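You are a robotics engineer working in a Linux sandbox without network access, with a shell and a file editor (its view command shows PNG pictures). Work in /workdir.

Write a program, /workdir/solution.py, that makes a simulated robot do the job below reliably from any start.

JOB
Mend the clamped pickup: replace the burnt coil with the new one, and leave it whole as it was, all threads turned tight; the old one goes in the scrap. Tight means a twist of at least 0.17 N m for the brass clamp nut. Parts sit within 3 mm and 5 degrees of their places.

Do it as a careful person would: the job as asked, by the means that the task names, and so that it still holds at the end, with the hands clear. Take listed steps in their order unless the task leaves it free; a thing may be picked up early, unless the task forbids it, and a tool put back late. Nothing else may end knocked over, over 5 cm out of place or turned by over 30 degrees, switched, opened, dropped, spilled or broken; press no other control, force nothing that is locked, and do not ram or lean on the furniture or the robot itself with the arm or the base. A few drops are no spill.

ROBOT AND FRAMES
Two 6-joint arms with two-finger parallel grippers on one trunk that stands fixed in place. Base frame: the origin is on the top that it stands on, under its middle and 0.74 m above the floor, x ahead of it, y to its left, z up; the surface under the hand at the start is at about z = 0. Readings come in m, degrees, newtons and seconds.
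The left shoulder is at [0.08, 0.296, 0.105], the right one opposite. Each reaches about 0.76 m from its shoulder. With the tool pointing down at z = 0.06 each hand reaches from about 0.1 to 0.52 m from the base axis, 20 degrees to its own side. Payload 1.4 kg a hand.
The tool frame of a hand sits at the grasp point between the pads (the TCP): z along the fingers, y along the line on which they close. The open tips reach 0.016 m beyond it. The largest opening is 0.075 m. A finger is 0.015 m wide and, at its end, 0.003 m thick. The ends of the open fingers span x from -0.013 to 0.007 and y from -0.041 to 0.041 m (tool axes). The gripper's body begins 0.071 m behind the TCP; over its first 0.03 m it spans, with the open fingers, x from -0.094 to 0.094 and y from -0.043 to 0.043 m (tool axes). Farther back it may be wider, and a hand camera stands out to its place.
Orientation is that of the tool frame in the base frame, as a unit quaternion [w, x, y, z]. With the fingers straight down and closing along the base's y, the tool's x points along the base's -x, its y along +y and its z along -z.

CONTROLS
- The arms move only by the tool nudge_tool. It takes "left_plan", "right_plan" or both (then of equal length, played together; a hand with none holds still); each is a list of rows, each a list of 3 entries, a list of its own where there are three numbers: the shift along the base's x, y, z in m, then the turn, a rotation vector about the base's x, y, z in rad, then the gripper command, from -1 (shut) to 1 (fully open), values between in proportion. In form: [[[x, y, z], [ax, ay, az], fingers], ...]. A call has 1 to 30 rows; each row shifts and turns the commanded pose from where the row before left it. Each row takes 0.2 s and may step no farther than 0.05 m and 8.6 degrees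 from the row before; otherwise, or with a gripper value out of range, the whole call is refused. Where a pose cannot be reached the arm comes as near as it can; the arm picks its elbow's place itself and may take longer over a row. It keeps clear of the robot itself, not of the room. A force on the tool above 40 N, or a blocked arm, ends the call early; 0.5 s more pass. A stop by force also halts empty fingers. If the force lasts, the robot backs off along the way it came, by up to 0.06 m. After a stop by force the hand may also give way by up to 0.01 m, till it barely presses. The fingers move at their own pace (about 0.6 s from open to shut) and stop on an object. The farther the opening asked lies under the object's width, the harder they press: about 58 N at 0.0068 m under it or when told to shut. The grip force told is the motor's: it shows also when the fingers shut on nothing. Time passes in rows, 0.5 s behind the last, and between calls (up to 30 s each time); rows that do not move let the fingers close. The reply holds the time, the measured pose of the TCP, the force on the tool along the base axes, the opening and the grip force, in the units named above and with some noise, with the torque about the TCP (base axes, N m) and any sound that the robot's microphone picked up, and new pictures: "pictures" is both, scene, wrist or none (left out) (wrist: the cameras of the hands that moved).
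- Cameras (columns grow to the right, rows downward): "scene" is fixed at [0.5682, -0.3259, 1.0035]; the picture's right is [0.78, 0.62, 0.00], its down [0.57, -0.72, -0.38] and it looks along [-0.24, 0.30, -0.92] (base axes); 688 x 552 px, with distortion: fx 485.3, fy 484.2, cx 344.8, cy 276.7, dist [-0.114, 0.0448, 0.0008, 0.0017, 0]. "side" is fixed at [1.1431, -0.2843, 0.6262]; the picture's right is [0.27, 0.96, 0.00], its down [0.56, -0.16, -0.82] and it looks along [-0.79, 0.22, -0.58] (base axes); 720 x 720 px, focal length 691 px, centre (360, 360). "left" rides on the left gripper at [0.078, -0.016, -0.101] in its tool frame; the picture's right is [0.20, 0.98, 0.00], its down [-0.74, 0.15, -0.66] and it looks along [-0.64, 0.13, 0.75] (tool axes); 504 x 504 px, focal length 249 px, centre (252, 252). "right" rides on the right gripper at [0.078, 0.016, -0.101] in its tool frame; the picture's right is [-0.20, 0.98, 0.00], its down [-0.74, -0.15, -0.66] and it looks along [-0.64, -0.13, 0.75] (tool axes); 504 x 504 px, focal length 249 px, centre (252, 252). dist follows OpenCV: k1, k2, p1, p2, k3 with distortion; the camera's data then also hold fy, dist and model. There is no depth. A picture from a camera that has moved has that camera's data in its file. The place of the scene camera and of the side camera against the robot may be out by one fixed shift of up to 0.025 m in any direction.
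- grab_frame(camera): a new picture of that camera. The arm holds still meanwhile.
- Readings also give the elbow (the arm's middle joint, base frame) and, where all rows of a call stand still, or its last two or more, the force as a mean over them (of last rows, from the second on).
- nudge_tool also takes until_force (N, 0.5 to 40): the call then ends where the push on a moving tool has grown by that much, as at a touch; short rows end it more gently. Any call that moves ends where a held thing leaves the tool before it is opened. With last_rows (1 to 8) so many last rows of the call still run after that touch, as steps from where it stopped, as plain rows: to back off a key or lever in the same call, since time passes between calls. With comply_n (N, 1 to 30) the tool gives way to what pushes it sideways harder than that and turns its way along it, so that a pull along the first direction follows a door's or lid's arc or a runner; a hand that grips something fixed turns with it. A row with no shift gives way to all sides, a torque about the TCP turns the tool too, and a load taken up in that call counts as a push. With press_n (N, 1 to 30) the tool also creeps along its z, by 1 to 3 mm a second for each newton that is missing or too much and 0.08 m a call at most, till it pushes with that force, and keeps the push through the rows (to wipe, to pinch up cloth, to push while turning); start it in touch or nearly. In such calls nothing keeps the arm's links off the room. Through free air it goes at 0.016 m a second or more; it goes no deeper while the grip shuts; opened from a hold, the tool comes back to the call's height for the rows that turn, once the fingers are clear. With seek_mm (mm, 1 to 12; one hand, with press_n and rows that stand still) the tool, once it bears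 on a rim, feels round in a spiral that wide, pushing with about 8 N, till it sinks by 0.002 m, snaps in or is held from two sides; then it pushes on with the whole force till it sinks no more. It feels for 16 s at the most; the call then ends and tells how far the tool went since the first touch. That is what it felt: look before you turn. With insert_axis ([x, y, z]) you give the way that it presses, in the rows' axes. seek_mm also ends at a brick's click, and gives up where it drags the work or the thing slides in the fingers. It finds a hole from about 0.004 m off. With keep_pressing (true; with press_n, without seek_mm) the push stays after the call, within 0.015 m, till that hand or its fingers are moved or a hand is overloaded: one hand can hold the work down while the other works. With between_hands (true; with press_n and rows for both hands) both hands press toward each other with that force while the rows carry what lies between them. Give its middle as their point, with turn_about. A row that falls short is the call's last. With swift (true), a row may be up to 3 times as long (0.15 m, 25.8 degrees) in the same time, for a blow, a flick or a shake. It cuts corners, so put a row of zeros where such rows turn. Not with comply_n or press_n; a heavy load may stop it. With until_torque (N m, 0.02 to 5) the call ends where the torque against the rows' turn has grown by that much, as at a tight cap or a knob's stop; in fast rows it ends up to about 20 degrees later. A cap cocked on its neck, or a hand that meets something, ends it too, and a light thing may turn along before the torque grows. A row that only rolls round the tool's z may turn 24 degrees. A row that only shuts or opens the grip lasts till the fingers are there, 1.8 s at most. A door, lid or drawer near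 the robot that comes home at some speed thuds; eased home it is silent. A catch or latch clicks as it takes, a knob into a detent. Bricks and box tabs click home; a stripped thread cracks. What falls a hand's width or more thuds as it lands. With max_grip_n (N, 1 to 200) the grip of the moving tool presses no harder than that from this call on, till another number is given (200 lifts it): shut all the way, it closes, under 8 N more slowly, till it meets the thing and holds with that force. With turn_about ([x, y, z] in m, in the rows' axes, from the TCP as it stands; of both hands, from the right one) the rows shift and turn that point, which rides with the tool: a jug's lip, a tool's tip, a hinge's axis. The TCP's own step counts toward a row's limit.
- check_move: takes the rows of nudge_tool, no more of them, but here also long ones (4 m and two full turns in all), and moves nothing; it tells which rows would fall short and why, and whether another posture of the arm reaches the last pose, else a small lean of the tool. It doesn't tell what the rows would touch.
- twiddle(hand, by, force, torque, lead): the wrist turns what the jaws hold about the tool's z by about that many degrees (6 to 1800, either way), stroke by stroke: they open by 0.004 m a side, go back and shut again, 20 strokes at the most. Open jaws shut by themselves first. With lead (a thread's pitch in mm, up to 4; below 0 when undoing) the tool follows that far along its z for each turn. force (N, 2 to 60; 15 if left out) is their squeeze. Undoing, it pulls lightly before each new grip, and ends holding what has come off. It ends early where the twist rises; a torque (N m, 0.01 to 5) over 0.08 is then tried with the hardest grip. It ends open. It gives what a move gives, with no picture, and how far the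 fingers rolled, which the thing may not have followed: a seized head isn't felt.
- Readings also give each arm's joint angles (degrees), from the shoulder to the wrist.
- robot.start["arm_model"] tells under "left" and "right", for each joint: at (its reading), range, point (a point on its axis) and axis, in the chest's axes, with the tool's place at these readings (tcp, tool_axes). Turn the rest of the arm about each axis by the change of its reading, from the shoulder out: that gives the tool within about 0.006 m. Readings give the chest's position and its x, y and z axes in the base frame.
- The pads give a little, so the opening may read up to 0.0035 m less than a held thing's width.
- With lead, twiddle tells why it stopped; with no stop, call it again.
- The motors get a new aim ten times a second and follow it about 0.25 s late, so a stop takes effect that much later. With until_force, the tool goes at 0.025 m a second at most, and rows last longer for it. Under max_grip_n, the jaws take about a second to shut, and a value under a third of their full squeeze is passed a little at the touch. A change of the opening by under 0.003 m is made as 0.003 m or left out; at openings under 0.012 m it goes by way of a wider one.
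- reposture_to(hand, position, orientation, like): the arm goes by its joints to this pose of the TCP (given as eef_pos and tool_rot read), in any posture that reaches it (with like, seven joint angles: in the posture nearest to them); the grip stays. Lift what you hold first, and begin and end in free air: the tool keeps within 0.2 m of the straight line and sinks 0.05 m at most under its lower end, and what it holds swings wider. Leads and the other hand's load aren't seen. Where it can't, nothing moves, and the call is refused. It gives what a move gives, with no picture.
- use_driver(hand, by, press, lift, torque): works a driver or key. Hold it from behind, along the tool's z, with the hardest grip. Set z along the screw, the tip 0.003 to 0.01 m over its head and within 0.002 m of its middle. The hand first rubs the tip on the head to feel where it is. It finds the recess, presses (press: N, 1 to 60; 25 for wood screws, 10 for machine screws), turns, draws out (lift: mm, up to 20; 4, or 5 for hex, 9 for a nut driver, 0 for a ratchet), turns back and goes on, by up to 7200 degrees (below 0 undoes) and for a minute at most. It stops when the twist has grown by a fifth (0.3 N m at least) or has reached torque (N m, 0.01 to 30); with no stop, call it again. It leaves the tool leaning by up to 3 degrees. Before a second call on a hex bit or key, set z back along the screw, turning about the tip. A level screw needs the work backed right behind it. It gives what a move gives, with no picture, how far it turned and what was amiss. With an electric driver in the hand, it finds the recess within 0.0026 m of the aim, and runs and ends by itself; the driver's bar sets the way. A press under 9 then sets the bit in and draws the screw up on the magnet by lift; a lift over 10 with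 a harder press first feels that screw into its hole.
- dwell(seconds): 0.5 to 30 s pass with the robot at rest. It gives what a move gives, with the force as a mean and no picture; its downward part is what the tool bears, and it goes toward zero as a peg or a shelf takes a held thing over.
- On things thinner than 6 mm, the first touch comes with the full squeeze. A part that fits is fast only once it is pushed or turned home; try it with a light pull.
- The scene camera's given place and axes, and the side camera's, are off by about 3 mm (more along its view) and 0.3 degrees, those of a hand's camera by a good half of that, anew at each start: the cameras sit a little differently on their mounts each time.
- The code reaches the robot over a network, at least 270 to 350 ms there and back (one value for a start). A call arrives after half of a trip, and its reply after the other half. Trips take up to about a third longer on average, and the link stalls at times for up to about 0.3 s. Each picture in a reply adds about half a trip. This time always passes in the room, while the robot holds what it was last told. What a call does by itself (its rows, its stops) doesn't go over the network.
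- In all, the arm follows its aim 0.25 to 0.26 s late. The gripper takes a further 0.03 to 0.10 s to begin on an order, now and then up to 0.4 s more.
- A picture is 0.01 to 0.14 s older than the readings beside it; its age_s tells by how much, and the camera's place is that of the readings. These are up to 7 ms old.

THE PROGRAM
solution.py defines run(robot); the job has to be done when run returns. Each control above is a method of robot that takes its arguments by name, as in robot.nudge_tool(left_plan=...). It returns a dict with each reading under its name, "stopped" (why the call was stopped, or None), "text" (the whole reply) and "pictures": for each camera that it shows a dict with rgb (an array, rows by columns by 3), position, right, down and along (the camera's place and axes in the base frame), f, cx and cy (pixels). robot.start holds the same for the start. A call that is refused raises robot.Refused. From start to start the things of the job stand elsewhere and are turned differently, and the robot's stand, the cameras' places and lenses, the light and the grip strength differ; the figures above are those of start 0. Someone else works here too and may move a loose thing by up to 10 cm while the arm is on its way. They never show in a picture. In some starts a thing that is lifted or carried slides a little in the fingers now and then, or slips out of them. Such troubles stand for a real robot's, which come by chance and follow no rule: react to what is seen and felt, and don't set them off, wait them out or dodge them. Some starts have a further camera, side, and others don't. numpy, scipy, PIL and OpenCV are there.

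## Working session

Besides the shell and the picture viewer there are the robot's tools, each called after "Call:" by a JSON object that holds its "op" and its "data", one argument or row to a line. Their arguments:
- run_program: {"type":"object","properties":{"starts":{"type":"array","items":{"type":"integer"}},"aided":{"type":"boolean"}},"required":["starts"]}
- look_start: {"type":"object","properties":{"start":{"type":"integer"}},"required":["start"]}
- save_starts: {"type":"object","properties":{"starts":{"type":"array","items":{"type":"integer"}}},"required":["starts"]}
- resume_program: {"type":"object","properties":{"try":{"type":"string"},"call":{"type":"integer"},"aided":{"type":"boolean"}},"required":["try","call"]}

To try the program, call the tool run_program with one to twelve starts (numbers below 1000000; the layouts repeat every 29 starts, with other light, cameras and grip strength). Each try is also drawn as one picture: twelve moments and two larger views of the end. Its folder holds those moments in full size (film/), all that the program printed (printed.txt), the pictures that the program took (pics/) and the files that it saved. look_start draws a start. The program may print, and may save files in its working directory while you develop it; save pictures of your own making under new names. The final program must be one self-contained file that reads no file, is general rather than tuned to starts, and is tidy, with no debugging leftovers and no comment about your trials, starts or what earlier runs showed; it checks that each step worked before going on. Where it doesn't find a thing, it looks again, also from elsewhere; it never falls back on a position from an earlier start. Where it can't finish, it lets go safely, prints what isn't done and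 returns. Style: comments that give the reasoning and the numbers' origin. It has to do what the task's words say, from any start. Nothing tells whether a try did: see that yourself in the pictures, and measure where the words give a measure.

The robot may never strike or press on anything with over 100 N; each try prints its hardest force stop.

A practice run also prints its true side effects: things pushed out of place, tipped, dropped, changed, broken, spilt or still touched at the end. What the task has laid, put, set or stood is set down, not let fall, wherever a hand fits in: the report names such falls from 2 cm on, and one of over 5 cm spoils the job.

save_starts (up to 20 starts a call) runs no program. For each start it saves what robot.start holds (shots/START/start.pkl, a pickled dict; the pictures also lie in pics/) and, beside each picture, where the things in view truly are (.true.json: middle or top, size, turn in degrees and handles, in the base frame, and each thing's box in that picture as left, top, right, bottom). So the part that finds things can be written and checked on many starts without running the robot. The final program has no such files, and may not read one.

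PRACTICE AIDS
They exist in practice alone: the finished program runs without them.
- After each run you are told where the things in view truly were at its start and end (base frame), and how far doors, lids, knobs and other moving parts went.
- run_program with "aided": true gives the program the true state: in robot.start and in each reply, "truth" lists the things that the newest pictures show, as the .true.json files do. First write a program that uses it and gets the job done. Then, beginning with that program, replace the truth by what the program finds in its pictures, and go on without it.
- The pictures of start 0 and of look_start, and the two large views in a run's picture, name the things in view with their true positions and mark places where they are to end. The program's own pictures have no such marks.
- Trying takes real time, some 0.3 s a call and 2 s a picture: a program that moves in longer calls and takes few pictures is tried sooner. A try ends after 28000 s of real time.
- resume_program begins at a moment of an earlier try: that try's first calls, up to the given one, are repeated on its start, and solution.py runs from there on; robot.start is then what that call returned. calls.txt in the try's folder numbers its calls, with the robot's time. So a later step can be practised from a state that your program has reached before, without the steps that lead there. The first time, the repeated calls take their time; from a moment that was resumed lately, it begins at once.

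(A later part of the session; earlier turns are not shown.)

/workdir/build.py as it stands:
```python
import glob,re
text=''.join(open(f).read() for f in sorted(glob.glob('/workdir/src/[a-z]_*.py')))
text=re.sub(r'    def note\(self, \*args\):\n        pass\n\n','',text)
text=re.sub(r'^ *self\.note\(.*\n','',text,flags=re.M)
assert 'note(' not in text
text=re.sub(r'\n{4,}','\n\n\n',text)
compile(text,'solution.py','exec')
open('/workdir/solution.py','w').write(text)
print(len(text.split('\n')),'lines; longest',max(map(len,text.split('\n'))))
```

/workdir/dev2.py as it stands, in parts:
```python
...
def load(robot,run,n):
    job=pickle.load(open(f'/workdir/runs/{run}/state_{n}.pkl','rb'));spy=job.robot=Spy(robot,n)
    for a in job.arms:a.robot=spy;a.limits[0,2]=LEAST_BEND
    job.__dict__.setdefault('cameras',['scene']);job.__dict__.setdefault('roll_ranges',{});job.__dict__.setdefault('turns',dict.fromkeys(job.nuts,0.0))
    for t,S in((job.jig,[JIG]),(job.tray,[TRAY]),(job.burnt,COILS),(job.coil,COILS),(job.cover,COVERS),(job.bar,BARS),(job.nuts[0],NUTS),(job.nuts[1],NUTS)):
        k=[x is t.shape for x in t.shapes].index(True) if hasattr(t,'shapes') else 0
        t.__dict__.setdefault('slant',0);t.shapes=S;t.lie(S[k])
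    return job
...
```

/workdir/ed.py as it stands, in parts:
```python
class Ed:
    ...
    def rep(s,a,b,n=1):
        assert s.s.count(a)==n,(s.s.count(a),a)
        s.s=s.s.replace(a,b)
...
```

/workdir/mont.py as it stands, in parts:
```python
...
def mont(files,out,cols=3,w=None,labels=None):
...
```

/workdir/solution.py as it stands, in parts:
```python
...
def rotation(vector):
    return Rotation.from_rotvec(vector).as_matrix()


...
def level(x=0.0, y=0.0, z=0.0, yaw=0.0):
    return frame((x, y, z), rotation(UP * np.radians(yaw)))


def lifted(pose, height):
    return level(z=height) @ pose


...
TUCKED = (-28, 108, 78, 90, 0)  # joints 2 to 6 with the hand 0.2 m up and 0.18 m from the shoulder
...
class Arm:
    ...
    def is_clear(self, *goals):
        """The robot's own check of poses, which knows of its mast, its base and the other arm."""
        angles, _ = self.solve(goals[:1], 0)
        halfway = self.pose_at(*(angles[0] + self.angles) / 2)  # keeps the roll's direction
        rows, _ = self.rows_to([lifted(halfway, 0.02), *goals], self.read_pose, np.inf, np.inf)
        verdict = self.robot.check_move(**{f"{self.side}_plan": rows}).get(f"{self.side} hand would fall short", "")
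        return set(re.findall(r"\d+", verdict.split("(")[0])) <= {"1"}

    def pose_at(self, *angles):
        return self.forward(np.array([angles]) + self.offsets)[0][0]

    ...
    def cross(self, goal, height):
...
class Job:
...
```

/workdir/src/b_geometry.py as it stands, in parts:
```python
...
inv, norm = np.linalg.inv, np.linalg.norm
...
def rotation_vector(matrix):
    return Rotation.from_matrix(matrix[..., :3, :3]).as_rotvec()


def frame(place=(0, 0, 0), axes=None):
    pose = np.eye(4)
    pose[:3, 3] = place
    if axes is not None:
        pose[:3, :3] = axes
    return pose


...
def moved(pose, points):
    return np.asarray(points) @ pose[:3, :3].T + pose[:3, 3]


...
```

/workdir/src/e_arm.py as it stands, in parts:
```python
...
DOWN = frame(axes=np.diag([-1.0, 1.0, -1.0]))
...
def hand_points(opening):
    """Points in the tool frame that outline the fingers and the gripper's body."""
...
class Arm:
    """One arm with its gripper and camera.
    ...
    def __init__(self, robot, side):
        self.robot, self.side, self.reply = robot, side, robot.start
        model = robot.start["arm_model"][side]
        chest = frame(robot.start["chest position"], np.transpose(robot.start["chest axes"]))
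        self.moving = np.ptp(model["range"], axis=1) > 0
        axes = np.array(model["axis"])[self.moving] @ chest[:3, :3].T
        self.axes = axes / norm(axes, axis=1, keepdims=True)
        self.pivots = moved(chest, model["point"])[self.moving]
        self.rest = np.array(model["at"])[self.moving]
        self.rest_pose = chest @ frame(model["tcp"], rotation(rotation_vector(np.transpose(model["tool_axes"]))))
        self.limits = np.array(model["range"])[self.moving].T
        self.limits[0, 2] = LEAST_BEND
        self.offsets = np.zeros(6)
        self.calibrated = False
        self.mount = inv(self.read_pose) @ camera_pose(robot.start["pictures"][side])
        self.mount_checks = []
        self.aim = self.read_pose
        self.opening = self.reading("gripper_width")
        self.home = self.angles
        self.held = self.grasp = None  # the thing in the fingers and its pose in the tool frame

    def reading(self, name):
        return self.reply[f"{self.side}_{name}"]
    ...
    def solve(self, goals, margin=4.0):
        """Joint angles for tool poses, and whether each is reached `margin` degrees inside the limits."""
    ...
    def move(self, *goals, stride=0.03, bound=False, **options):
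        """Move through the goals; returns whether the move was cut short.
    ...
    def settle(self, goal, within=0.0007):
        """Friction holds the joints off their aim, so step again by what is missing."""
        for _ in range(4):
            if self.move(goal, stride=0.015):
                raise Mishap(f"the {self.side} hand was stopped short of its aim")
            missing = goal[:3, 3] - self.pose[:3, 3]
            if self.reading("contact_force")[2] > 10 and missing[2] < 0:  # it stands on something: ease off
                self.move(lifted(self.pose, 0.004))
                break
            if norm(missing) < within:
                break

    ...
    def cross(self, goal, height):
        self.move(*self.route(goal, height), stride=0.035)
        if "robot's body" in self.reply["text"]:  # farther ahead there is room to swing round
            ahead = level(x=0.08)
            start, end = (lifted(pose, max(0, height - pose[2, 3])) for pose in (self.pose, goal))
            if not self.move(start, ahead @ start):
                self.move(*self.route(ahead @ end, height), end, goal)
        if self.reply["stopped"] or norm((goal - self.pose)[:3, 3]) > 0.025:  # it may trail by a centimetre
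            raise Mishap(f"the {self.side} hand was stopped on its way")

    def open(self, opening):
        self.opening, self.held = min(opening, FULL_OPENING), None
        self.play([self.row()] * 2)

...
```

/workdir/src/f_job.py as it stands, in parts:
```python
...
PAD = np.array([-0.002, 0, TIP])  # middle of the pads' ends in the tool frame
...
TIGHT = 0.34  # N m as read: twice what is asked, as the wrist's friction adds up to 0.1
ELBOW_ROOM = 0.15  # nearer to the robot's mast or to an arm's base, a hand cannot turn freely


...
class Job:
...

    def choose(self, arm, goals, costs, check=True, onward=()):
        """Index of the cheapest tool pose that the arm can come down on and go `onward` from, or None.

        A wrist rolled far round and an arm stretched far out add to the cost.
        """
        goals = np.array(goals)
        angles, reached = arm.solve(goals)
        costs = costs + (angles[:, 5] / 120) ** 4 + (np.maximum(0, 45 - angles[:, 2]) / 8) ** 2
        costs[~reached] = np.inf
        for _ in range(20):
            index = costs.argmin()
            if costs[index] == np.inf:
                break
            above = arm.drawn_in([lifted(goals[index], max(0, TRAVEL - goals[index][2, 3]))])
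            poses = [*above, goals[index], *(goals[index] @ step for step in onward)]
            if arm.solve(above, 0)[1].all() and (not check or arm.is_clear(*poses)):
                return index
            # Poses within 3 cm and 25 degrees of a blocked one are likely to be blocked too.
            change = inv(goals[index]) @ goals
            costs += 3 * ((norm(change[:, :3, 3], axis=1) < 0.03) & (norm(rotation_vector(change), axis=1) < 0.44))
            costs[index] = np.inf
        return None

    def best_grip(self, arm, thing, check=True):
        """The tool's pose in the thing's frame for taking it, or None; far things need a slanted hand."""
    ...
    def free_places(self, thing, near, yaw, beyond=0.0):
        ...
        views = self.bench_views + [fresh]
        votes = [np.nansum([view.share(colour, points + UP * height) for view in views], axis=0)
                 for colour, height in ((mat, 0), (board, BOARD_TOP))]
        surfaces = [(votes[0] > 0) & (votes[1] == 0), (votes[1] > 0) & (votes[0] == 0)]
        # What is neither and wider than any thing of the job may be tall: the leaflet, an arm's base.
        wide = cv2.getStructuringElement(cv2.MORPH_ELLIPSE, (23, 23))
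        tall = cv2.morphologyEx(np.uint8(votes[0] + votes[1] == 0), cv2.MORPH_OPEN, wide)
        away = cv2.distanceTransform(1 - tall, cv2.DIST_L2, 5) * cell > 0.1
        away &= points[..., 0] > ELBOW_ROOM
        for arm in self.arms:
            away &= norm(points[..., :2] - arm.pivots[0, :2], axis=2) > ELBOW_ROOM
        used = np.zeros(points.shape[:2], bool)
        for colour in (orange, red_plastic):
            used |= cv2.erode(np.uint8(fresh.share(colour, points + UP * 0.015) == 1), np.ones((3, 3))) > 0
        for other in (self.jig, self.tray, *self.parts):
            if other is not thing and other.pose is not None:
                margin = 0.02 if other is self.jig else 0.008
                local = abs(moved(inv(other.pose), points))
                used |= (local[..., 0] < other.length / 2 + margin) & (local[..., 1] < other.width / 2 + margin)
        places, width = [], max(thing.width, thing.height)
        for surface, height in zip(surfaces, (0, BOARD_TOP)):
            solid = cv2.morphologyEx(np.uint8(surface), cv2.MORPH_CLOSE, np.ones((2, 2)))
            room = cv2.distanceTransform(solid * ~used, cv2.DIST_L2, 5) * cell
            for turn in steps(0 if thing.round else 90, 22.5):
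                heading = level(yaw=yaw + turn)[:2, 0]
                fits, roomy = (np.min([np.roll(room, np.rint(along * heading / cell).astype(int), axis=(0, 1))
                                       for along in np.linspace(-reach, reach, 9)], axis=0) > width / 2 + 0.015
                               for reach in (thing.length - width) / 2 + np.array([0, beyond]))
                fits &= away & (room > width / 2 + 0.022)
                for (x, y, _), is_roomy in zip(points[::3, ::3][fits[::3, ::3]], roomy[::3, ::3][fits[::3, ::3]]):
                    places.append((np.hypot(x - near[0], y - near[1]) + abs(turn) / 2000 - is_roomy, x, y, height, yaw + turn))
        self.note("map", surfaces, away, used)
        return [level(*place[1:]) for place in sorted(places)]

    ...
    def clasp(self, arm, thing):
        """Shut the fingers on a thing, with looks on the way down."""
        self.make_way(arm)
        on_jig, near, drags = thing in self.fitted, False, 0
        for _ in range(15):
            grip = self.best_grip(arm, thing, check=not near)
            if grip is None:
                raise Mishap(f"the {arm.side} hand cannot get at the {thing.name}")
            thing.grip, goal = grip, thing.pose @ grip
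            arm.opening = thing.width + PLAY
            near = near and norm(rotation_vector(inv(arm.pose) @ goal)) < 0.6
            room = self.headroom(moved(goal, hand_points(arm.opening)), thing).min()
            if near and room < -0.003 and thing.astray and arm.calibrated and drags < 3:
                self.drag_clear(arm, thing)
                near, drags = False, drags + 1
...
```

```bash
cd /workdir && cat mont.py; sed -n '440,500p' runs/042_start210/calls.txt | tr '\n' ';'; ls runs/042_start210/pics | grep png | sed -n '85,140p' | tr '\n' ' '; ls runs/042_start210/film
```

```text
import sys,cv2,numpy as np
def mont(files,out,cols=3,w=None,labels=None):
    ims=[]
    for i,f in enumerate(files):
        im=cv2.imread(f) if isinstance(f,str) else f.copy()
        if w: im=cv2.resize(im,(w,int(im.shape[0]*w/im.shape[1])),interpolation=cv2.INTER_AREA if w<im.shape[1] else cv2.INTER_CUBIC)
        if labels: cv2.putText(im,str(labels[i]),(5,18),0,0.6,(0,255,255),2)
        ims.append(im)
    H=max(i.shape[0] for i in ims);W=max(i.shape[1] for i in ims)
    rows=(len(ims)+cols-1)//cols
    M=np.zeros((rows*H,cols*W,3),np.uint8)
    for k,i in enumerate(ims): M[k//cols*H:k//cols*H+i.shape[0],k%cols*W:k%cols*W+i.shape[1]]=i
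    cv2.imwrite(out,M)
if __name__=='__main__':
    mont(sys.argv[4:],sys.argv[1],int(sys.argv[2]),int(sys.argv[3]),[f.split('/')[-1] for f in sys.argv[4:]])
440 844.8 s check_move;441 847.6 s nudge_tool;442 852.3 s nudge_tool;443 852.6 s grab_frame;444 855.2 s nudge_tool;445 855.5 s grab_frame;446 856.5 s grab_frame;447 857.9 s check_move;448 858.2 s check_move;449 858.6 s check_move;450 859.0 s check_move;451 859.3 s check_move;452 859.7 s check_move;453 860.1 s check_move;454 860.5 s check_move;455 860.9 s check_move;456 861.3 s check_move;457 861.7 s check_move;458 866.3 s nudge_tool;459 869.2 s nudge_tool;460 869.7 s check_move;461 870.1 s check_move;462 870.5 s check_move;463 870.9 s check_move;464 871.2 s check_move;465 871.7 s check_move;466 872.1 s check_move;467 872.5 s check_move;468 872.8 s check_move;469 873.2 s check_move;470 873.6 s check_move;471 874.0 s check_move;472 874.4 s check_move;473 874.8 s check_move;474 875.1 s check_move;475 875.5 s check_move;476 875.9 s check_move;477 876.3 s check_move;478 876.7 s check_move;479 877.1 s check_move;480 877.5 s grab_frame;481 878.4 s grab_frame;482 879.2 s check_move;483 882.1 s nudge_tool;484 884.6 s nudge_tool;485 884.9 s grab_frame;486 885.7 s grab_frame;487 886.6 s grab_frame;488 887.5 s check_move;489 890.5 s nudge_tool;490 890.9 s grab_frame;491 894.6 s nudge_tool;492 897.5 s nudge_tool;493 898.0 s check_move;494 898.6 s check_move;495 901.5 s nudge_tool;496 906.1 s nudge_tool;497 906.5 s grab_frame;498 909.0 s nudge_tool;499 909.4 s grab_frame;500 910.3 s grab_frame;381_right.png 384_right.png 388_right.png 390_right.png 395_right.png 398_right.png 403_right.png 409_right.png 412_right.png 414_right.png 417_right.png 423_right.png 472_scene.png 473_side.png 477_left.png 478_scene.png 479_side.png 482_left.png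 489_right.png 491_scene.png 492_side.png 526_scene.png 527_side.png 531_left.png 532_scene.png 533_side.png 536_left.png 543_right.png 545_scene.png 546_side.png 580_scene.png 581_side.png 585_left.png 592_right.png 594_scene.png 595_side.png 00_0s.png
01_27s.png
02_84s.png
03_132s.png
04_225s.png
05_326s.png
06_510s.png
07_653s.png
08_779s.png
09_832s.png
10_909s.png
11_978s.png
```

```bash
cd /workdir && R=runs/042_start210/pics && python3 - <<'E'
import cv2,numpy as np
from mont import mont
R='runs/042_start210/pics/'
names=['259_scene','276_scene','293_scene','311_scene','319_scene','472_scene']
ims=[cv2.imread(R+n+'.png')[260:500,220:460] for n in names]
ims+= [cv2.imread(R+n+'.png') for n in ('417_right','423_right')]
mont(ims,'v1.png',4,400,names+['417','423'])
E
```

```text
(no output)
```

View /workdir/v1.png

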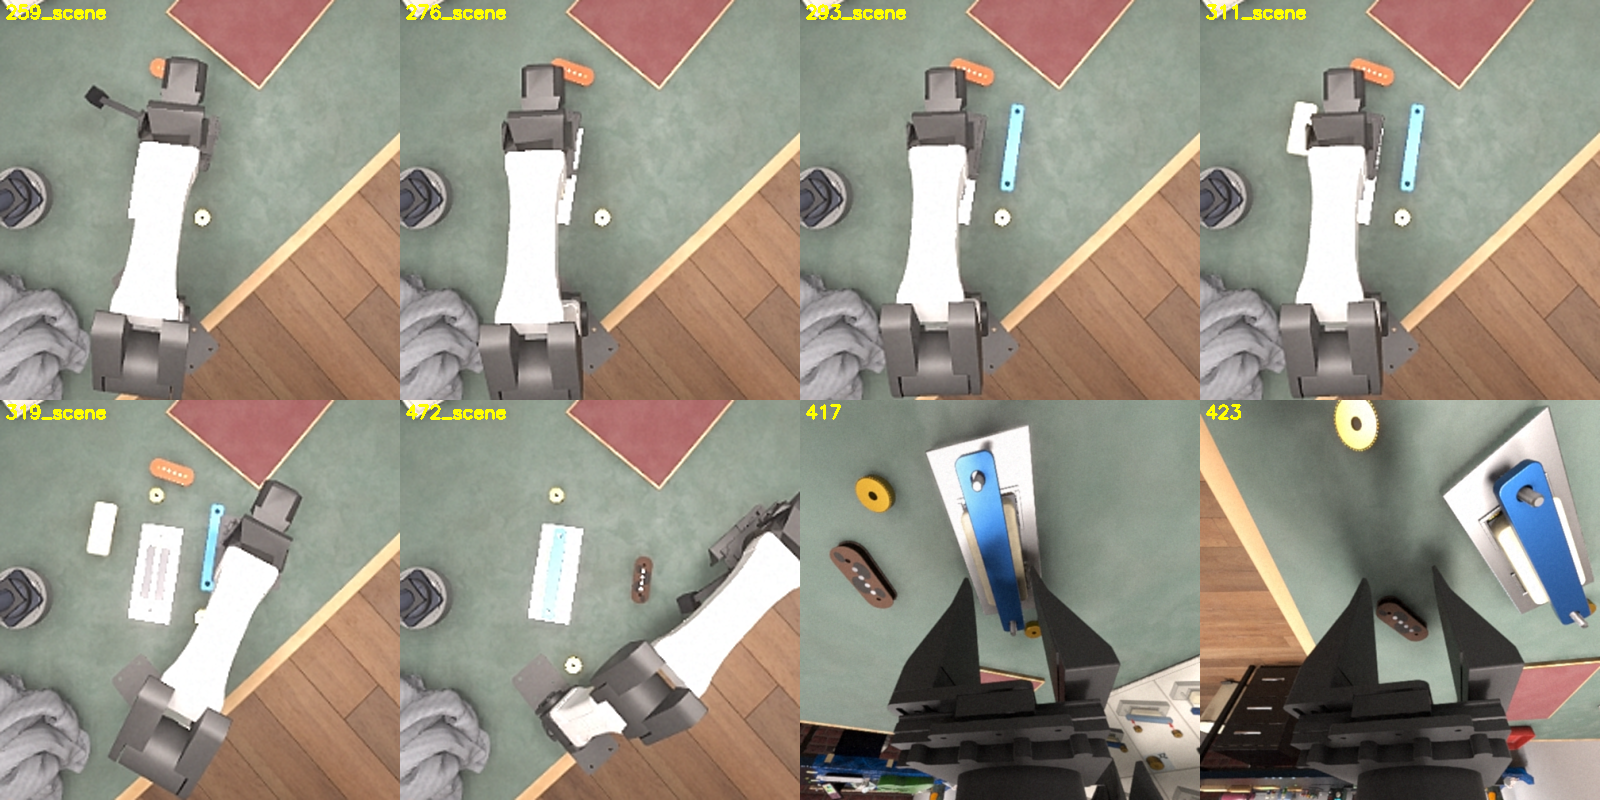

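```bash
cd /workdir && ls shots | head -40 | tr '\n' ' '; python3 - <<'E'
import pickle,numpy as np
s=pickle.load(open('shots/0/start.pkl','rb'))
m=s['arm_model']['right']
for k in m: print(k,np.round(np.array(m[k]),3).tolist())
E
cat stub_paths.py; cat stub_full.py; cat stub_resume.py; cat stub_drops.py; cat lg.sh; grep -h "check " runs/036_start203/log.txt | cut -c1-330 | awk '{$1="";print}' | sort | uniq -c | sort -rn | head
```

```text
0 1 10 11 12 13 14 15 16 17 18 19 2 20 21 22 23 24 25 26 27 28 29 3 30 31 32 33 34 35 36 37 38 39 4 5 6 7 8 9 at [0.22, 24.52, 0.0, 77.43, 77.65, 89.71, 0.49]
range [[-148.0, 173.0], [-88.0, 118.0], [0.0, 0.0], [2.0, 175.0], [-88.0, 88.0], [2.0, 178.0], [-118.0, 118.0]]
point [[0.06, -0.3, -0.041], [0.08, -0.3, 0.0], [0.08, -0.3, 0.0], [0.19, -0.3, 0.24], [0.442, -0.298, 0.248], [0.482, -0.298, 0.174], [0.442, -0.298, 0.139]]
axis [[0.0, 0.0, 1.0], [-0.004, 1.0, 0.0], [0.0, 0.0, 0.0], [-0.004, 1.0, 0.0], [-0.004, 1.0, 0.0], [-1.0, -0.004, -0.007], [0.007, 0.005, -1.0]]
import sys;sys.path.insert(0,'/workdir')
from dev2 import *
import core
def run(robot):
    """Practice only: every outlook, the look over the jig and the way home."""
    job=Job(Spy(robot))
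    try:
        for v in job.outlooks(): pass
        job.find(job.jig);job.arm=job.nearer_arm(job.jig)
        for roll in (0,-90,90):
            job.overlook(roll);job.arm.go_home(0.125)
    except Exception as e:
        import traceback;log(traceback.format_exc());print('FAILED',repr(e))
    job.withdraw()
    print([l[:200] for l in open('log.txt') if 'stopped' in l or 'out of reach' in l])
import sys;sys.path.insert(0,'/workdir')
from dev2 import *
def run(robot): full(robot)
import sys;sys.path.insert(0,'/workdir')
from dev2 import *
import json
def run(robot):
    s=os.getcwd().split('start')[-1];run,n,first,*last=json.load(open('/workdir/resume.json'))[s]
    full(robot,load(robot,run,n),first,*last)
import sys;sys.path.insert(0,'/workdir')
from dev2 import *
import json
def run(robot):
    run,n,seed,names,tilt=json.load(open('/workdir/drops.json'))
    job=load(robot,run,n);arm=job.arm;rng=np.random.default_rng(seed)
    def truth(part):
        key={'clamp nut':'nut','clamp bar':'bar'}.get(part.name,part.name)
        return [(np.round(moved(inv(job.jig.pose),t['centre'])*1000).astype(int).tolist(),round(wrapped(t['yaw']-yaw_of(job.jig.pose))),t.get('tilt')) for t in job.robot.truth if key in t['name']]
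    for name in names:
        part=job.nuts[0] if name=='nut' else getattr(job,name);first=[1];n0=job.robot.n
        def step():
            job.fetch(arm,part)
            if first:
                first.pop();log('=== DROP',name)
                for _ in range(50):
                    lean=rng.uniform(-tilt,tilt)
                    goal=job.jig.pose@level(rng.uniform(-.05,.05),rng.uniform(-.09,.09),0.085,rng.choice([0,180])+rng.uniform(-30,30))@frame(axes=rotation([np.radians(lean),0,0]))@inv(arm.grasp)
                    if arm.solve([goal])[1][0] and arm.is_clear(goal): break
                arm.travel(goal,TRAVEL+0.01)
                arm.opening=part.width+0.008
                try: arm.play([arm.row()]*3);arm.opening=0;arm.play([arm.row()]*4)
                finally: job.robot.grab_frame(camera='scene');a=truth(part);job.robot.grab_frame(camera=arm.side);first.clear();step.fell=a or truth(part);log('   FELL',step.fell)
        try:
            job.attempt(step);job.robot.grab_frame(camera=arm.side);print(name,n0,'fell',step.fell,'held',truth(part),'calls',job.robot.n-n0);job.attempt(lambda:arm.held and job.park(arm,arm))
        except Exception as e:
            import traceback;log(traceback.format_exc());print(name,n0,'fell',getattr(step,'fell',0),'FAILED',repr(e))
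            job.clear_hands()
        save(job,name)
    job.withdraw()
#!/bin/bash
# lg.sh run from to [pattern]
awk -v a=$2 -v b=$3 '{ if (match($0,/\[[0-9]+\]/)) n=substr($0,RSTART+1,RLENGTH-2)+0; if (n>=a && n<=b) print }' runs/$1/log.txt | grep -E "${4:-.}" | sed -E -e 's/ t=[0-9.]+//' -e 's/ M=\[[^]]*\]//' -e 's/<attempt//; s/<run//' -e 's/stopped in row ([0-9]+) \([a-z ]*\): (the )?(.{14}).*/STOP\1 \3/' -e 's/  +/ /g' | cut -c1-${W:-140}
      7  check right hand would fall short: row 1, 2, 3 (row 1: the arm would meet the other arm; short by 0.11 m and 44.0 degrees; another posture of the arm reaches the last pose)
      7  check right hand would fall short: row 1, 2, 3 (row 1: the arm would meet the other arm; short by 0.107 m and 34.0 degrees; another posture of the arm reaches the last pose)
      7  check right hand would fall short: row 1, 2, 3 (row 1: the arm would meet the other arm; short by 0.106 m and 52.0 degrees; another posture of the arm reaches the last pose)
      7  check right hand would fall short: row 1, 2, 3 (row 1: the arm would meet the other arm; short by 0.101 m and 25.0 degrees; another posture of the arm reaches the last pose)
      7  check right hand would fall short: row 1, 2, 3 (row 1: the arm would meet the other arm; short by 0.091 m and 17.0 degrees; another posture of the arm reaches the last pose)
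      7  check right hand would fall short: row 1, 2, 3 (row 1: the arm would meet the other arm; short by 0.081 m and 9.0 degrees; another posture of the arm reaches the last pose)
      7  check right hand would fall short: row 1, 2, 3 (row 1: the arm would meet the other arm; short by 0.073 m and 3.0 degrees; another posture of the arm reaches the last pose)
      7  check right hand would fall short: row 1, 2, 3 (row 1: the arm would meet the other arm; short by 0.071 m and 8.0 degrees; another posture of the arm reaches the last pose)
      7  check right hand would fall short: row 1, 2, 3 (row 1: the arm would meet the other arm; short by 0.068 m and 3.0 degrees; another posture of the arm reaches the last pose)
      2  check right hand would fall short: row 15, 16, 17, 18, 19, 20, 21, 22, 23, 24 (row 15: the arm would meet the robot's body; short by 0.0 m and 5.0 degrees; another posture of the arm reaches the last pose)Traceback (most recent call last):
    return bound(*args, **kwds)
numpy._core._exceptions._UFuncOutputCastingError: Cannot cast ufunc 'multiply' output from dtype('float64') to dtype('bool') with casting rule 'same_kind'

During handling of the above exception, another exception occurred:

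Traceback (most recent call last):
  File "<stdin>", line 4, in <module>
numpy._core._exceptions._UFuncOutputCastingError: Cannot cast ufunc 'multiply' output from dtype('float64') to dtype('bool') with casting rule 'same_kind'
```

```bash
cd /workdir && sed -n '520,659p' runs/042_start211/calls.txt | tr '\n' ';'; ls runs/042_start211/pics | grep png | tail -40 | tr '\n' ' '
```

```text
520 1148.7 s nudge_tool;521 1149.9 s nudge_tool;522 1152.5 s nudge_tool;523 1159.1 s nudge_tool;524 1160.5 s nudge_tool;525 1167.2 s nudge_tool;526 1167.5 s grab_frame;527 1168.5 s check_move;528 1169.0 s check_move;529 1173.2 s nudge_tool;530 1173.6 s grab_frame;531 1175.7 s nudge_tool;532 1176.0 s grab_frame;533 1177.7 s nudge_tool;534 1179.9 s nudge_tool;535 1181.7 s nudge_tool;536 1182.0 s grab_frame;537 1182.6 s check_move;538 1183.0 s check_move;539 1185.2 s nudge_tool;540 1186.8 s nudge_tool;541 1187.2 s check_move;542 1189.8 s nudge_tool;543 1190.1 s grab_frame;544 1196.7 s check_move;545 1197.0 s check_move;546 1197.3 s check_move;547 1197.7 s check_move;548 1198.0 s check_move;549 1198.6 s check_move;550 1198.9 s check_move;551 1199.3 s check_move;552 1199.6 s check_move;553 1199.9 s check_move;554 1202.6 s nudge_tool;555 1202.9 s grab_frame;556 1205.8 s nudge_tool;557 1206.1 s grab_frame;558 1208.5 s nudge_tool;559 1211.2 s nudge_tool;560 1212.4 s check_move;561 1212.8 s check_move;562 1213.1 s check_move;563 1213.4 s check_move;564 1213.7 s check_move;565 1214.1 s check_move;566 1214.4 s check_move;567 1214.7 s check_move;568 1215.0 s check_move;569 1215.3 s check_move;570 1216.0 s check_move;571 1216.3 s check_move;572 1216.6 s check_move;573 1216.9 s check_move;574 1217.2 s check_move;575 1217.5 s check_move;576 1217.9 s check_move;577 1218.2 s check_move;578 1218.5 s check_move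;579 1218.8 s check_move;580 1221.1 s nudge_tool;581 1221.4 s grab_frame;582 1229.3 s nudge_tool;583 1229.6 s check_move;584 1232.3 s nudge_tool;585 1232.6 s grab_frame;586 1237.9 s check_move;587 1238.5 s check_move;588 1241.2 s nudge_tool;589 1241.5 s grab_frame;590 1244.3 s nudge_tool;591 1244.6 s grab_frame;592 1247.0 s nudge_tool;593 1249.6 s nudge_tool;594 1250.8 s check_move;595 1251.1 s check_move;596 1251.4 s check_move;597 1251.7 s check_move;598 1252.1 s check_move;599 1252.4 s check_move;600 1252.7 s check_move;601 1253.0 s check_move;602 1253.4 s check_move;603 1254.0 s check_move;604 1254.3 s check_move;605 1254.7 s check_move;606 1255.0 s check_move;607 1255.3 s check_move;608 1255.7 s check_move;609 1256.0 s check_move;610 1256.3 s check_move;611 1256.6 s check_move;612 1258.9 s nudge_tool;613 1259.2 s grab_frame;614 1267.2 s nudge_tool;615 1267.5 s check_move;616 1270.2 s nudge_tool;617 1270.5 s grab_frame;618 1276.6 s check_move;619 1277.2 s check_move;620 1279.9 s nudge_tool;621 1280.2 s grab_frame;622 1283.1 s nudge_tool;623 1283.4 s grab_frame;624 1285.8 s nudge_tool;625 1288.4 s nudge_tool;626 1289.7 s check_move;627 1290.0 s check_move;628 1290.3 s check_move;629 1290.6 s check_move;630 1291.0 s check_move;631 1291.3 s check_move;632 1291.6 s check_move;633 1291.9 s check_move;634 1292.3 s check_move;635 1292.9 s check_move;636 1293.2 s check_move;637 1293.5 s check_move;638 1293.9 s check_move;639 1294.2 s check_move;640 1294.5 s check_move;641 1294.8 s check_move;642 1295.2 s check_move;643 1295.5 s check_move;644 1297.8 s nudge_tool;645 1298.1 s grab_frame;646 1307.7 s nudge_tool;647 1308.0 s check_move;648 1310.7 s nudge_tool;649 1311.0 s grab_frame;650 1317.1 s check_move;651 1317.7 s check_move;652 1320.4 s nudge_tool;653 1320.7 s grab_frame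;654 1323.5 s nudge_tool;655 1323.9 s grab_frame;656 1326.4 s nudge_tool;657 1329.0 s nudge_tool;658 1332.8 s nudge_tool;659 1335.6 s nudge_tool;470_right.png 474_right.png 478_right.png 480_right.png 484_right.png 488_right.png 493_right.png 498_right.png 503_right.png 505_right.png 508_right.png 510_right.png 512_right.png 519_right.png 526_right.png 533_right.png 540_right.png 548_right.png 555_right.png 562_right.png 569_right.png 577_right.png 581_right.png 583_right.png 587_right.png 594_right.png 606_right.png 608_right.png 632_right.png 637_right.png 641_right.png 643_right.png 665_right.png 669_right.png 673_right.png 675_right.png 698_right.png 702_right.png 706_right.png 708_right.png 
```

```bash
cd /workdir && cat > ik_near.py <<'E'
import pickle,numpy as np,types
from dev2 import *
class R: start=pickle.load(open('shots/0/start.pkl','rb'))
arm=Arm(R,'right')
print(arm.pivots[0])
for r in (0.05,0.07,0.09,0.11,0.13,0.15,0.18):
    print('r',r)
    for side in (0,20,40,60):
        row=''
        for sl in range(-80,81,10):
            p=arm.pivots[0]*[1,1,0]+[r,0,0.004]
            goals=[frame(p,Rotation.from_euler('YXZ',[-sl,side,roll],degrees=True).as_matrix())@DOWN@frame(-PAD) for roll in (-90,0,90)]
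            a,ok=arm.solve(goals,2)
            row+=' '+''.join('#' if k else '.' for k in ok)
        print('  side',side,row)
E
python3 ik_near.py
```

```text
[ 0.1 -0.3  0.1]
r 0.05
  side 0  .#. ### ### ### ### ### ### ### ### ### ### #.# ..# ..# ..# ..# ..#
  side 20  .#. ### ### ### ### ### ### ### ### ##. ##. ##. #.. #.. #.. #.. #..
  side 40  ##. ### ### ### ### ##. ##. ##. ##. ##. ##. ##. #.. #.. #.. #.. #..
  side 60  ##. ##. ### ##. ##. ##. ##. ##. ##. ##. ##. ##. #.. #.. #.. #.. #..
r 0.07
  side 0  .#. .#. ### ### ### ### ### ### ### ### ### ### #.# ..# ..# ..# ..#
  side 20  .#. ##. ### ### ### ### ### ### ### ##. ##. ##. ##. #.. #.. #.. #..
  side 40  .#. ##. ### ### ### ##. ##. ##. ##. ##. ##. ##. ##. #.. #.. #.. #..
  side 60  ##. ##. ##. ##. ##. ##. ##. ##. ##. ##. ##. ##. #.. #.. #.. #.. #..
r 0.09
  side 0  ... .#. ### ### ### ### ### ### ### ### ### ### #.# #.# ..# ..# ..#
  side 20  ... .#. ### ### ### ### ### ### ### ### ##. ##. ##. #.. #.. #.. #..
  side 40  ... .#. ##. ### ### ### ##. ##. ##. ##. ##. ##. ##. #.. #.. #.. #..
  side 60  .#. ##. ##. ##. ##. ##. ##. ##. ##. ##. ##. ##. ##. #.. #.. #.. #..
r 0.11
  side 0  ... ... .#. ### ### ### ### ### ### ### ### ### #.# #.# #.# #.# ..#
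  side 20  ... ... ##. ### ### ### ### ### ### ### ##. ##. ##. ##. #.. #.. #..
  side 40  ... ... ##. ### ### ### ##. ##. ##. ##. ##. ##. ##. ##. #.. #.. #..
  side 60  ... ... ##. ##. ##. ##. ##. ##. ##. ##. ##. ##. ##. #.. #.. #.. #..
r 0.13
  side 0  ... ... ... ### ### ### ### ### ### ### ### ### ### #.# ... #.# #.#
  side 20  ... ... ... ### ### ### ### ### ### ### ### ##. ##. ##. #.. #.. #..
  side 40  ... ... ... ##. ### ### ### ##. ##. ##. ##. ##. ##. ##. #.. #.. #..
  side 60  ... ... #.. ##. ##. ##. ##. ##. ##. ##. ##. ##. ##. #.. #.. #.. #..
r 0.15
  side 0  ... ... ... ### ### ### ### ### ### ### ### ### ### ... ... ... #.#
  side 20  ... ... ... ##. ### ### ### ### ### ### ### ### ##. ##. ##. #.. #..
  side 40  ... ... ... ##. ### ### ### ##. ##. ##. ##. ##. ##. ##. ##. #.. #..
  side 60  ... ... ... #.. ##. ##. ##. ##. ##. ##. ##. ##. ##. #.. #.. #.. #..
r 0.18
  side 0  ... ... ... ... ### ### ### ### ### ### ### ### ### .#. ... ... ...
  side 20  ... ... ... ... ### ### ### ### ### ### ### ### ### ##. #.. #.. #..
  side 40  ... ... ... ... ##. ### ### ### ##. ##. ##. ##. ##. ##. ##. #.. #..
  side 60  ... ... ... ... #.. ##. ##. ##. ##. ##. ##. ##. ##. ##. #.. #.. #..
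```

```bash
cd /workdir && cat > stub_near.py <<'E'
import sys;sys.path.insert(0,'/workdir')
from dev2 import *
def run(robot):
    """Practice only: which hand poses the robot allows near its base and mast."""
    job=Job(robot);arm=job.arms[1]
    arm.cross(arm.pose_at(40,*TUCKED),0.12)
    def ok(goal):
        if not arm.solve([goal],2)[1][0]: return '-'
        return '#' if arm.is_clear(lifted(goal,0.04),goal) else '.'
    base=arm.pivots[0]*[1,1,0]
    print('base: rows r; groups heading of tool x from radial 0,45,90,135; each slant inward 0..50')
    for r in (0.06,0.07,0.08,0.09,0.10,0.11,0.12,0.14):
        at=frame(base)@level(yaw=45)@level(r,0,0.008)
        print(r,*[''.join(ok(at@frame(axes=rotation([0,np.radians(s),0]))@level(yaw=h)@DOWN@frame(-PAD)) for s in range(0,51,10)) for h in (0,45,90,-45,-90)])
    print('mast')
    for b in (-60,-30,0):
      for r in (0.06,0.08,0.10,0.12):
        at=level(yaw=b)@level(r,0,0.008)
        print(b,r,*[''.join(ok(at@frame(axes=rotation([0,np.radians(s),0]))@level(yaw=h)@DOWN@frame(-PAD)) for s in range(0,51,10)) for h in (0,45,90,135,180)])
E
cp stub_near.py solution.py; python3 mont.py v1.png 3 420 runs/042_start211/pics/{594,606,608,632,637,641}_right.png
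```

```text
(no output)
```

Call:
{"op": "run_program", "data": {
  "starts": [210],
  "aided": true
}}

```text
start 210: the program ran to its end; ended at 208 s after 573 calls; force stops 0; side effects: none; picture: runs/043_start210/film.png
truly, at the start (base frame, m): potting jig middle [0.199, -0.118, 0.033], turned 41.0 degrees; magnet plate middle [0.199, -0.118, 0.028], turned 41.0 degrees; new coil middle [0.333, -0.003, 0.007], turned 120.0 degrees; cream pickup cover middle [0.199, -0.118, 0.034], turned 41.0 degrees; blue clamp bar middle [0.199, -0.118, 0.048], turned 41.0 degrees; brass clamp nut middle [0.152, -0.158, 0.059], turned 41.0 degrees; brass clamp nut middle [0.246, -0.078, 0.059], turned 41.0 degrees; scrap top [0.8, 0.07, 0.004], turned 3.0 degrees; pickup leaflet middle [0.404, 0.333, 0.133], turned -7.0 degrees; coil board middle [0.54, -0.001, 0.005], turned 8.0 degrees
truly, at the end (base frame, m): potting jig middle [0.199, -0.118, 0.033], turned 41.0 degrees; magnet plate middle [0.199, -0.118, 0.028], turned 41.0 degrees; new coil middle [0.333, -0.003, 0.007], turned 120.0 degrees; cream pickup cover middle [0.199, -0.118, 0.034], turned 41.0 degrees; blue clamp bar middle [0.199, -0.118, 0.048], turned 41.0 degrees; brass clamp nut middle [0.152, -0.158, 0.059], turned 41.0 degrees; brass clamp nut middle [0.246, -0.078, 0.059], turned 41.0 degrees; scrap top [0.8, 0.07, 0.004], turned 3.0 degrees; pickup leaflet middle [0.404, 0.333, 0.133], turned -7.0 degrees; coil board middle [0.54, -0.001, 0.005], turned 8.0 degrees; grey t-shirt middle [-0.156, -0.185, 0.041], its own corners (two of the hem, then the upper outer ends) [[-0.2, -0.321, 0.002], [-0.174, -0.185, 0.001], [-0.079, -0.271, 0.003], [-0.235, -0.255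, 0.001]], the middle of its top edge [-0.147, -0.046, 0.009], 13% lying open
base: rows r; groups heading of tool x from radial 0,45,90,135; each slant inward 0..50
0.06 ...... ...... ...... ...... ......
0.07 ...... ...... ...... ...... ......
0.08 ...... ...... ...... ...### ......
0.09 ...... ...... ...... ..#### ......
0.1 ....## ...... ...... .##### ......
0.11 ...### ...... ....#. #####. ..###.
0.12 ..###. ..###. ...##. #####. .####.
0.14 .####. #####. .###.. #####. #####.
mast
-60 0.06 ------ ...... ...... ...... ...#..
-60 0.08 ------ ....## .....# ...... ..##..
-60 0.1 ------ #####. .##### ..##.. .###..
-60 0.12 ----.. ###... ###### .##... .###..
-30 0.06 ..#### ...... ...... ...... ...###
-30 0.08 .##### ...### .....# ....## ..####
-30 0.1 ###### ###### .##### ..#### .#####
-30 0.12 ###### ###### ###### .##### .#####
0 0.06 ..#### ...... ...... ...... ...##-
0 0.08 .##### ...### .....# ...### ..###-
0 0.1 .##### ###### .##### ..#### .###--
0 0.12 ###### ###### #####. .####. .###--
```

View /workdir/v1.png

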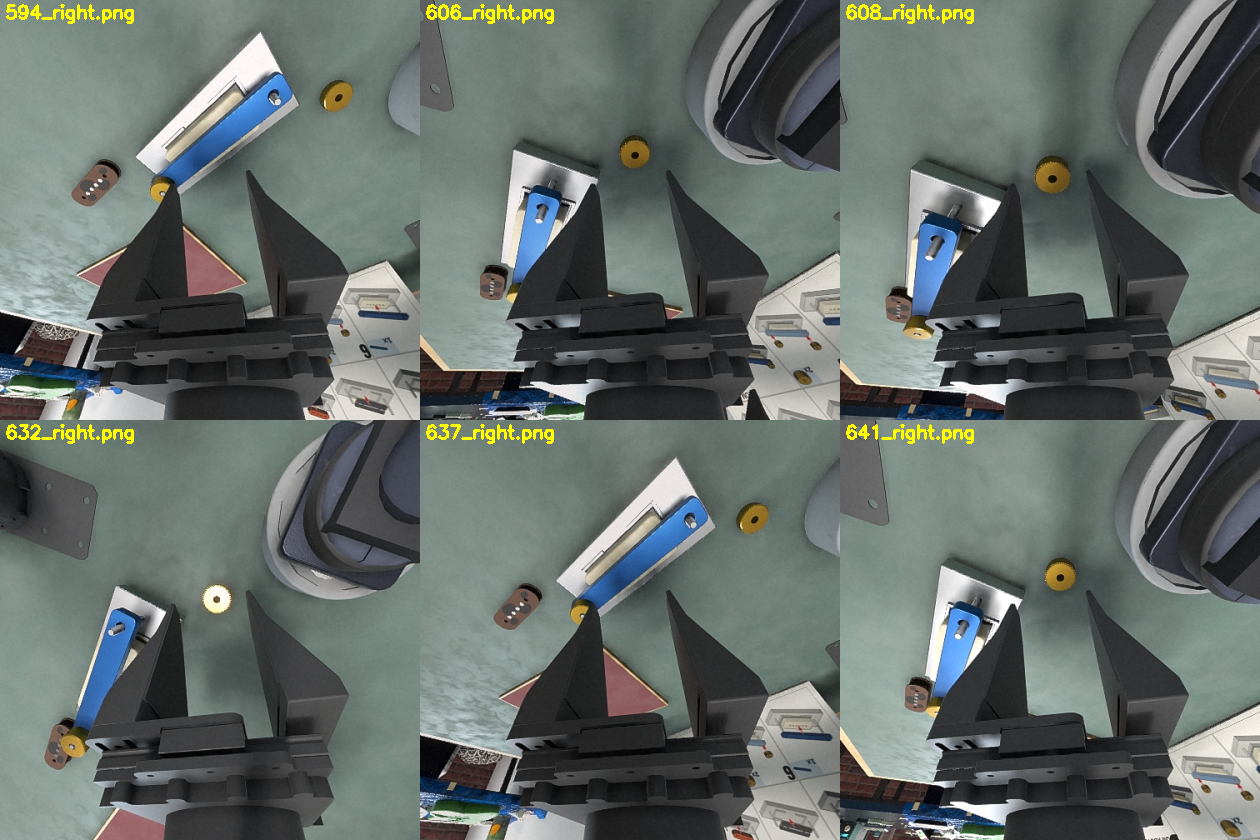

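```bash
cd /workdir && cat > fit_near.py <<'E'
import pickle,numpy as np
from dev2 import *
class R: start=pickle.load(open('shots/0/start.pkl','rb'))
arm=Arm(R,'right');base=arm.pivots[0]*[1,1,0]
L=[l.split() for l in open('runs/043_start210/printed.txt')]
data=[]
for l in L:
    if len(l)==6 and l[0][0]=='0':
        at=frame(base)@level(yaw=45)@level(float(l[0]),0,0.008);hs=(0,45,90,-45,-90);g=l[1:];c=base;k=0
    elif len(l)==7:
        at=level(yaw=float(l[0]))@level(float(l[1]),0,0.008);hs=(0,45,90,135,180);g=l[2:];c=np.zeros(3);k=1
    else: continue
    for h,s6 in zip(hs,g):
        for s,ch in zip(range(0,51,10),s6):
            if ch!='-': data.append((k,ch=='#',at@frame(axes=rotation([0,np.radians(s),0]))@level(yaw=h)@DOWN@frame(-PAD),c))
sets={'hand':hand_points(0.075),'hand+cam':np.r_[hand_points(0.075),[arm.mount[:3,3]]],'body':hand_points(0.075)[40:],'axis':np.array([[0,0,z] for z in(-.05,-.1,-.15)]),
 'axis+cam':np.r_[[[0,0,z] for z in(-.05,-.1,-.15)],[arm.mount[:3,3]]],'cam':arm.mount[None,:3,3]}
for name,P in sets.items():
    for k in (0,1):
        d=np.array([norm((moved(g,P)-c)[:,:2],axis=1).min() for kk,ok,g,c in data if kk==k]);ok=np.array([o for kk,o,g,c in data if kk==k])
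        best=max((np.mean((d>t)==ok),t) for t in np.arange(0,.2,.002))
        print(name,'mast' if k else 'base','acc %.2f at %.3f'%best,'min ok %.3f'%d[ok].min(),'share ok in bins',[ '%.2f'%ok[(d>=a)&(d<a+.02)].mean() if ((d>=a)&(d<a+.02)).any() else '' for a in np.arange(0,.18,.02)])
E
python3 fit_near.py
```

```text
hand base acc 0.79 at 0.078 min ok 0.035 share ok in bins ['0.00', '0.04', '0.18', '0.44', '0.58', '0.72', '0.50', '0.00', '']
hand mast acc 0.79 at 0.040 min ok 0.000 share ok in bins ['0.10', '0.32', '0.75', '0.90', '0.77', '0.64', '0.67', '', '']
hand+cam base acc 0.79 at 0.078 min ok 0.035 share ok in bins ['0.00', '0.04', '0.18', '0.44', '0.58', '0.72', '0.50', '0.00', '']
hand+cam mast acc 0.79 at 0.040 min ok 0.000 share ok in bins ['0.10', '0.32', '0.75', '0.90', '0.77', '0.64', '0.67', '', '']
body base acc 0.73 at 0.198 min ok 0.035 share ok in bins ['0.00', '0.06', '0.24', '0.30', '0.35', '0.47', '0.50', '0.36', '0.25']
body mast acc 0.70 at 0.040 min ok 0.000 share ok in bins ['0.13', '0.39', '0.60', '0.72', '0.67', '0.70', '0.75', '0.83', '']
axis base acc 0.81 at 0.138 min ok 0.109 share ok in bins ['', '', '0.00', '0.00', '0.00', '0.09', '0.26', '0.64', '0.68']
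axis mast acc 0.80 at 0.104 min ok 0.081 share ok in bins ['', '', '0.00', '0.00', '0.23', '0.43', '0.83', '0.87', '0.64']
axis+cam base acc 0.76 at 0.134 min ok 0.084 share ok in bins ['0.00', '0.00', '0.00', '0.00', '0.11', '0.27', '0.38', '0.61', '0.56']
axis+cam mast acc 0.70 at 0.104 min ok 0.026 share ok in bins ['0.00', '0.62', '0.42', '0.37', '0.31', '0.44', '0.78', '0.83', '0.64']
cam base acc 0.72 at 0.198 min ok 0.084 share ok in bins ['0.00', '0.00', '0.00', '0.00', '0.17', '0.38', '0.36', '0.31', '0.32']
cam mast acc 0.61 at 0.182 min ok 0.026 share ok in bins ['0.00', '0.62', '0.42', '0.70', '0.67', '0.45', '0.62', '0.29', '0.31']
```

```bash
cd /workdir && cat ed.py | head -20 && python3 - <<'E'
from ed import Ed
with Ed('src/e_arm.py') as e:
    e.rep('''        self.held = self.grasp = None  # the thing in the fingers and its pose in the tool frame
''','''        self.held = self.grasp = None  # the thing in the fingers and its pose in the tool frame
        self.snags = []  # poses short of which the hand has been stopped
''')
    e.rep('''            if self.move(goal, stride=0.015):
                raise''','''            if self.move(goal, stride=0.015):
                self.snags.append(goal)
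                raise''')
    e.rep('''  # it may trail by a centimetre
''','''  # it may trail by a centimetre
            self.snags.append(goal)
''')
with Ed('src/f_job.py') as e:
    e.rep('''ELBOW_ROOM = 0.15  # nearer to the robot's mast or to an arm's base, a hand cannot turn freely
''','''ELBOW_ROOM = 0.14  # the robot lets a gripper's body come about so near to the axis of an arm's base
''')
    e.rep('''    def choose(self, arm, goals, costs, check=True, onward=()):
        """Index of the cheapest tool pose that the arm can come down on and go `onward` from, or None.

        A wrist rolled far round and an arm stretched far out add to the cost.
        """
        goals = np.array(goals)
        angles, reached = arm.solve(goals)
        costs = costs + (angles[:, 5] / 120) ** 4 + (np.maximum(0, 45 - angles[:, 2]) / 8) ** 2
        costs[~reached] = np.inf
''','''    def elbow_room(self, points):
        """How far the points are from the arms' bases and from the mast, which is 3 cm slimmer."""
        return np.min([norm(points[..., :2], axis=-1) + 0.03,
                       *(norm(points[..., :2] - arm.pivots[0, :2], axis=-1) for arm in self.arms)], axis=0)

    def choose(self, arm, goals, costs, check=True, onward=()):
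        """Index of the cheapest tool pose that the arm can come down on and go `onward` from, or None.

        A wrist rolled far round, an arm stretched far out and a gripper close to the robot add to the cost.
        """
        def like(blocked):
            """Poses within 3 cm and 25 degrees of a blocked one are likely to be blocked too."""
            return ((norm(goals[:, :2, 3] - blocked[:2, 3], axis=1) < 0.03)
                    & (norm(rotation_vector(inv(blocked) @ goals), axis=1) < 0.44))

        goals = np.array(goals)
        angles, reached = arm.solve(goals)
        costs = costs + (angles[:, 5] / 120) ** 4 + (np.maximum(0, 45 - angles[:, 2]) / 8) ** 2
        costs += 100 * np.maximum(0, ELBOW_ROOM - self.elbow_room(goals[:, :3, 3] - 0.06 * goals[:, :3, 2]))
        costs += 3 * sum(map(like, arm.snags))
        costs[~reached] = np.inf
''')
    e.rep('''            # Poses within 3 cm and 25 degrees of a blocked one are likely to be blocked too.
            change = inv(goals[index]) @ goals
            costs += 3 * ((norm(change[:, :3, 3], axis=1) < 0.03) & (norm(rotation_vector(change), axis=1) < 0.44))
''','''            costs += 3 * like(goals[index])
''')
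    e.rep('''        away &= points[..., 0] > ELBOW_ROOM
        for arm in self.arms:
            away &= norm(points[..., :2] - arm.pivots[0, :2], axis=2) > ELBOW_ROOM
''','''        away &= (points[..., 0] > ELBOW_ROOM) & (self.elbow_room(points) > ELBOW_ROOM + 0.01)
''')
    e.rep('''                for (x, y, _), is_roomy in zip(points[::3, ::3][fits[::3, ::3]], roomy[::3, ::3][fits[::3, ::3]]):
                    places.append((np.hypot(x - near[0], y - near[1]) + abs(turn) / 2000 - is_roomy, x, y, height, yaw + turn))
''','''                costs = remoteness + abs(turn) / 2000 - roomy
                for (x, y, _), cost in zip(points[::3, ::3][fits[::3, ::3]], costs[::3, ::3][fits[::3, ::3]]):
                    places.append((cost, x, y, height, yaw + turn))
''')
    e.rep('''        places, width = [], max(thing.width, thing.height)
''','''        # A part that lies well away from the robot is still within reach after it has rolled or been shifted.
        remoteness = norm(points[..., :2] - near, axis=2) + 4 * np.maximum(0, ELBOW_ROOM + 0.085 - self.elbow_room(points))
        places, width = [], max(thing.width, thing.height)
''')
    e.rep('''            grip = self.best_grip(arm, thing, check=not near)
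''','''            grip = self.best_grip(arm, thing)
''')
E
sed -i 's/for a in job.arms:a.robot=spy;a.limits\[0,2\]=LEAST_BEND/for a in job.arms:a.robot=spy;a.limits[0,2]=LEAST_BEND;a.__dict__.setdefault("snags",[])/' dev2.py; python3 build.py; cat stub_inject.py
```

```text
class Ed:
    def __init__(s,p): s.p=p; s.s=open(p).read()
    def rep(s,a,b,n=1):
        assert s.s.count(a)==n,(s.s.count(a),a)
        s.s=s.s.replace(a,b)
    def between(s,start,end,new):
        assert s.s.count(start)==1,(s.s.count(start),start)
        i=s.s.index(start); j=s.s.index(end,i+1) if end else len(s.s)
        s.s=s.s[:i]+new+s.s[j:]
    def __enter__(s): return s
    def __exit__(s,t,v,tb):
        if t is None: open(s.p,'w').write(s.s)
1765 lines; longest 131
import sys;sys.path.insert(0,'/workdir')
from dev2 import *
def run(robot):
    job=Job(Spy(robot));inject(int(os.getcwd().split('start')[-1]),0.8).job=job
    full(robot,job)
```

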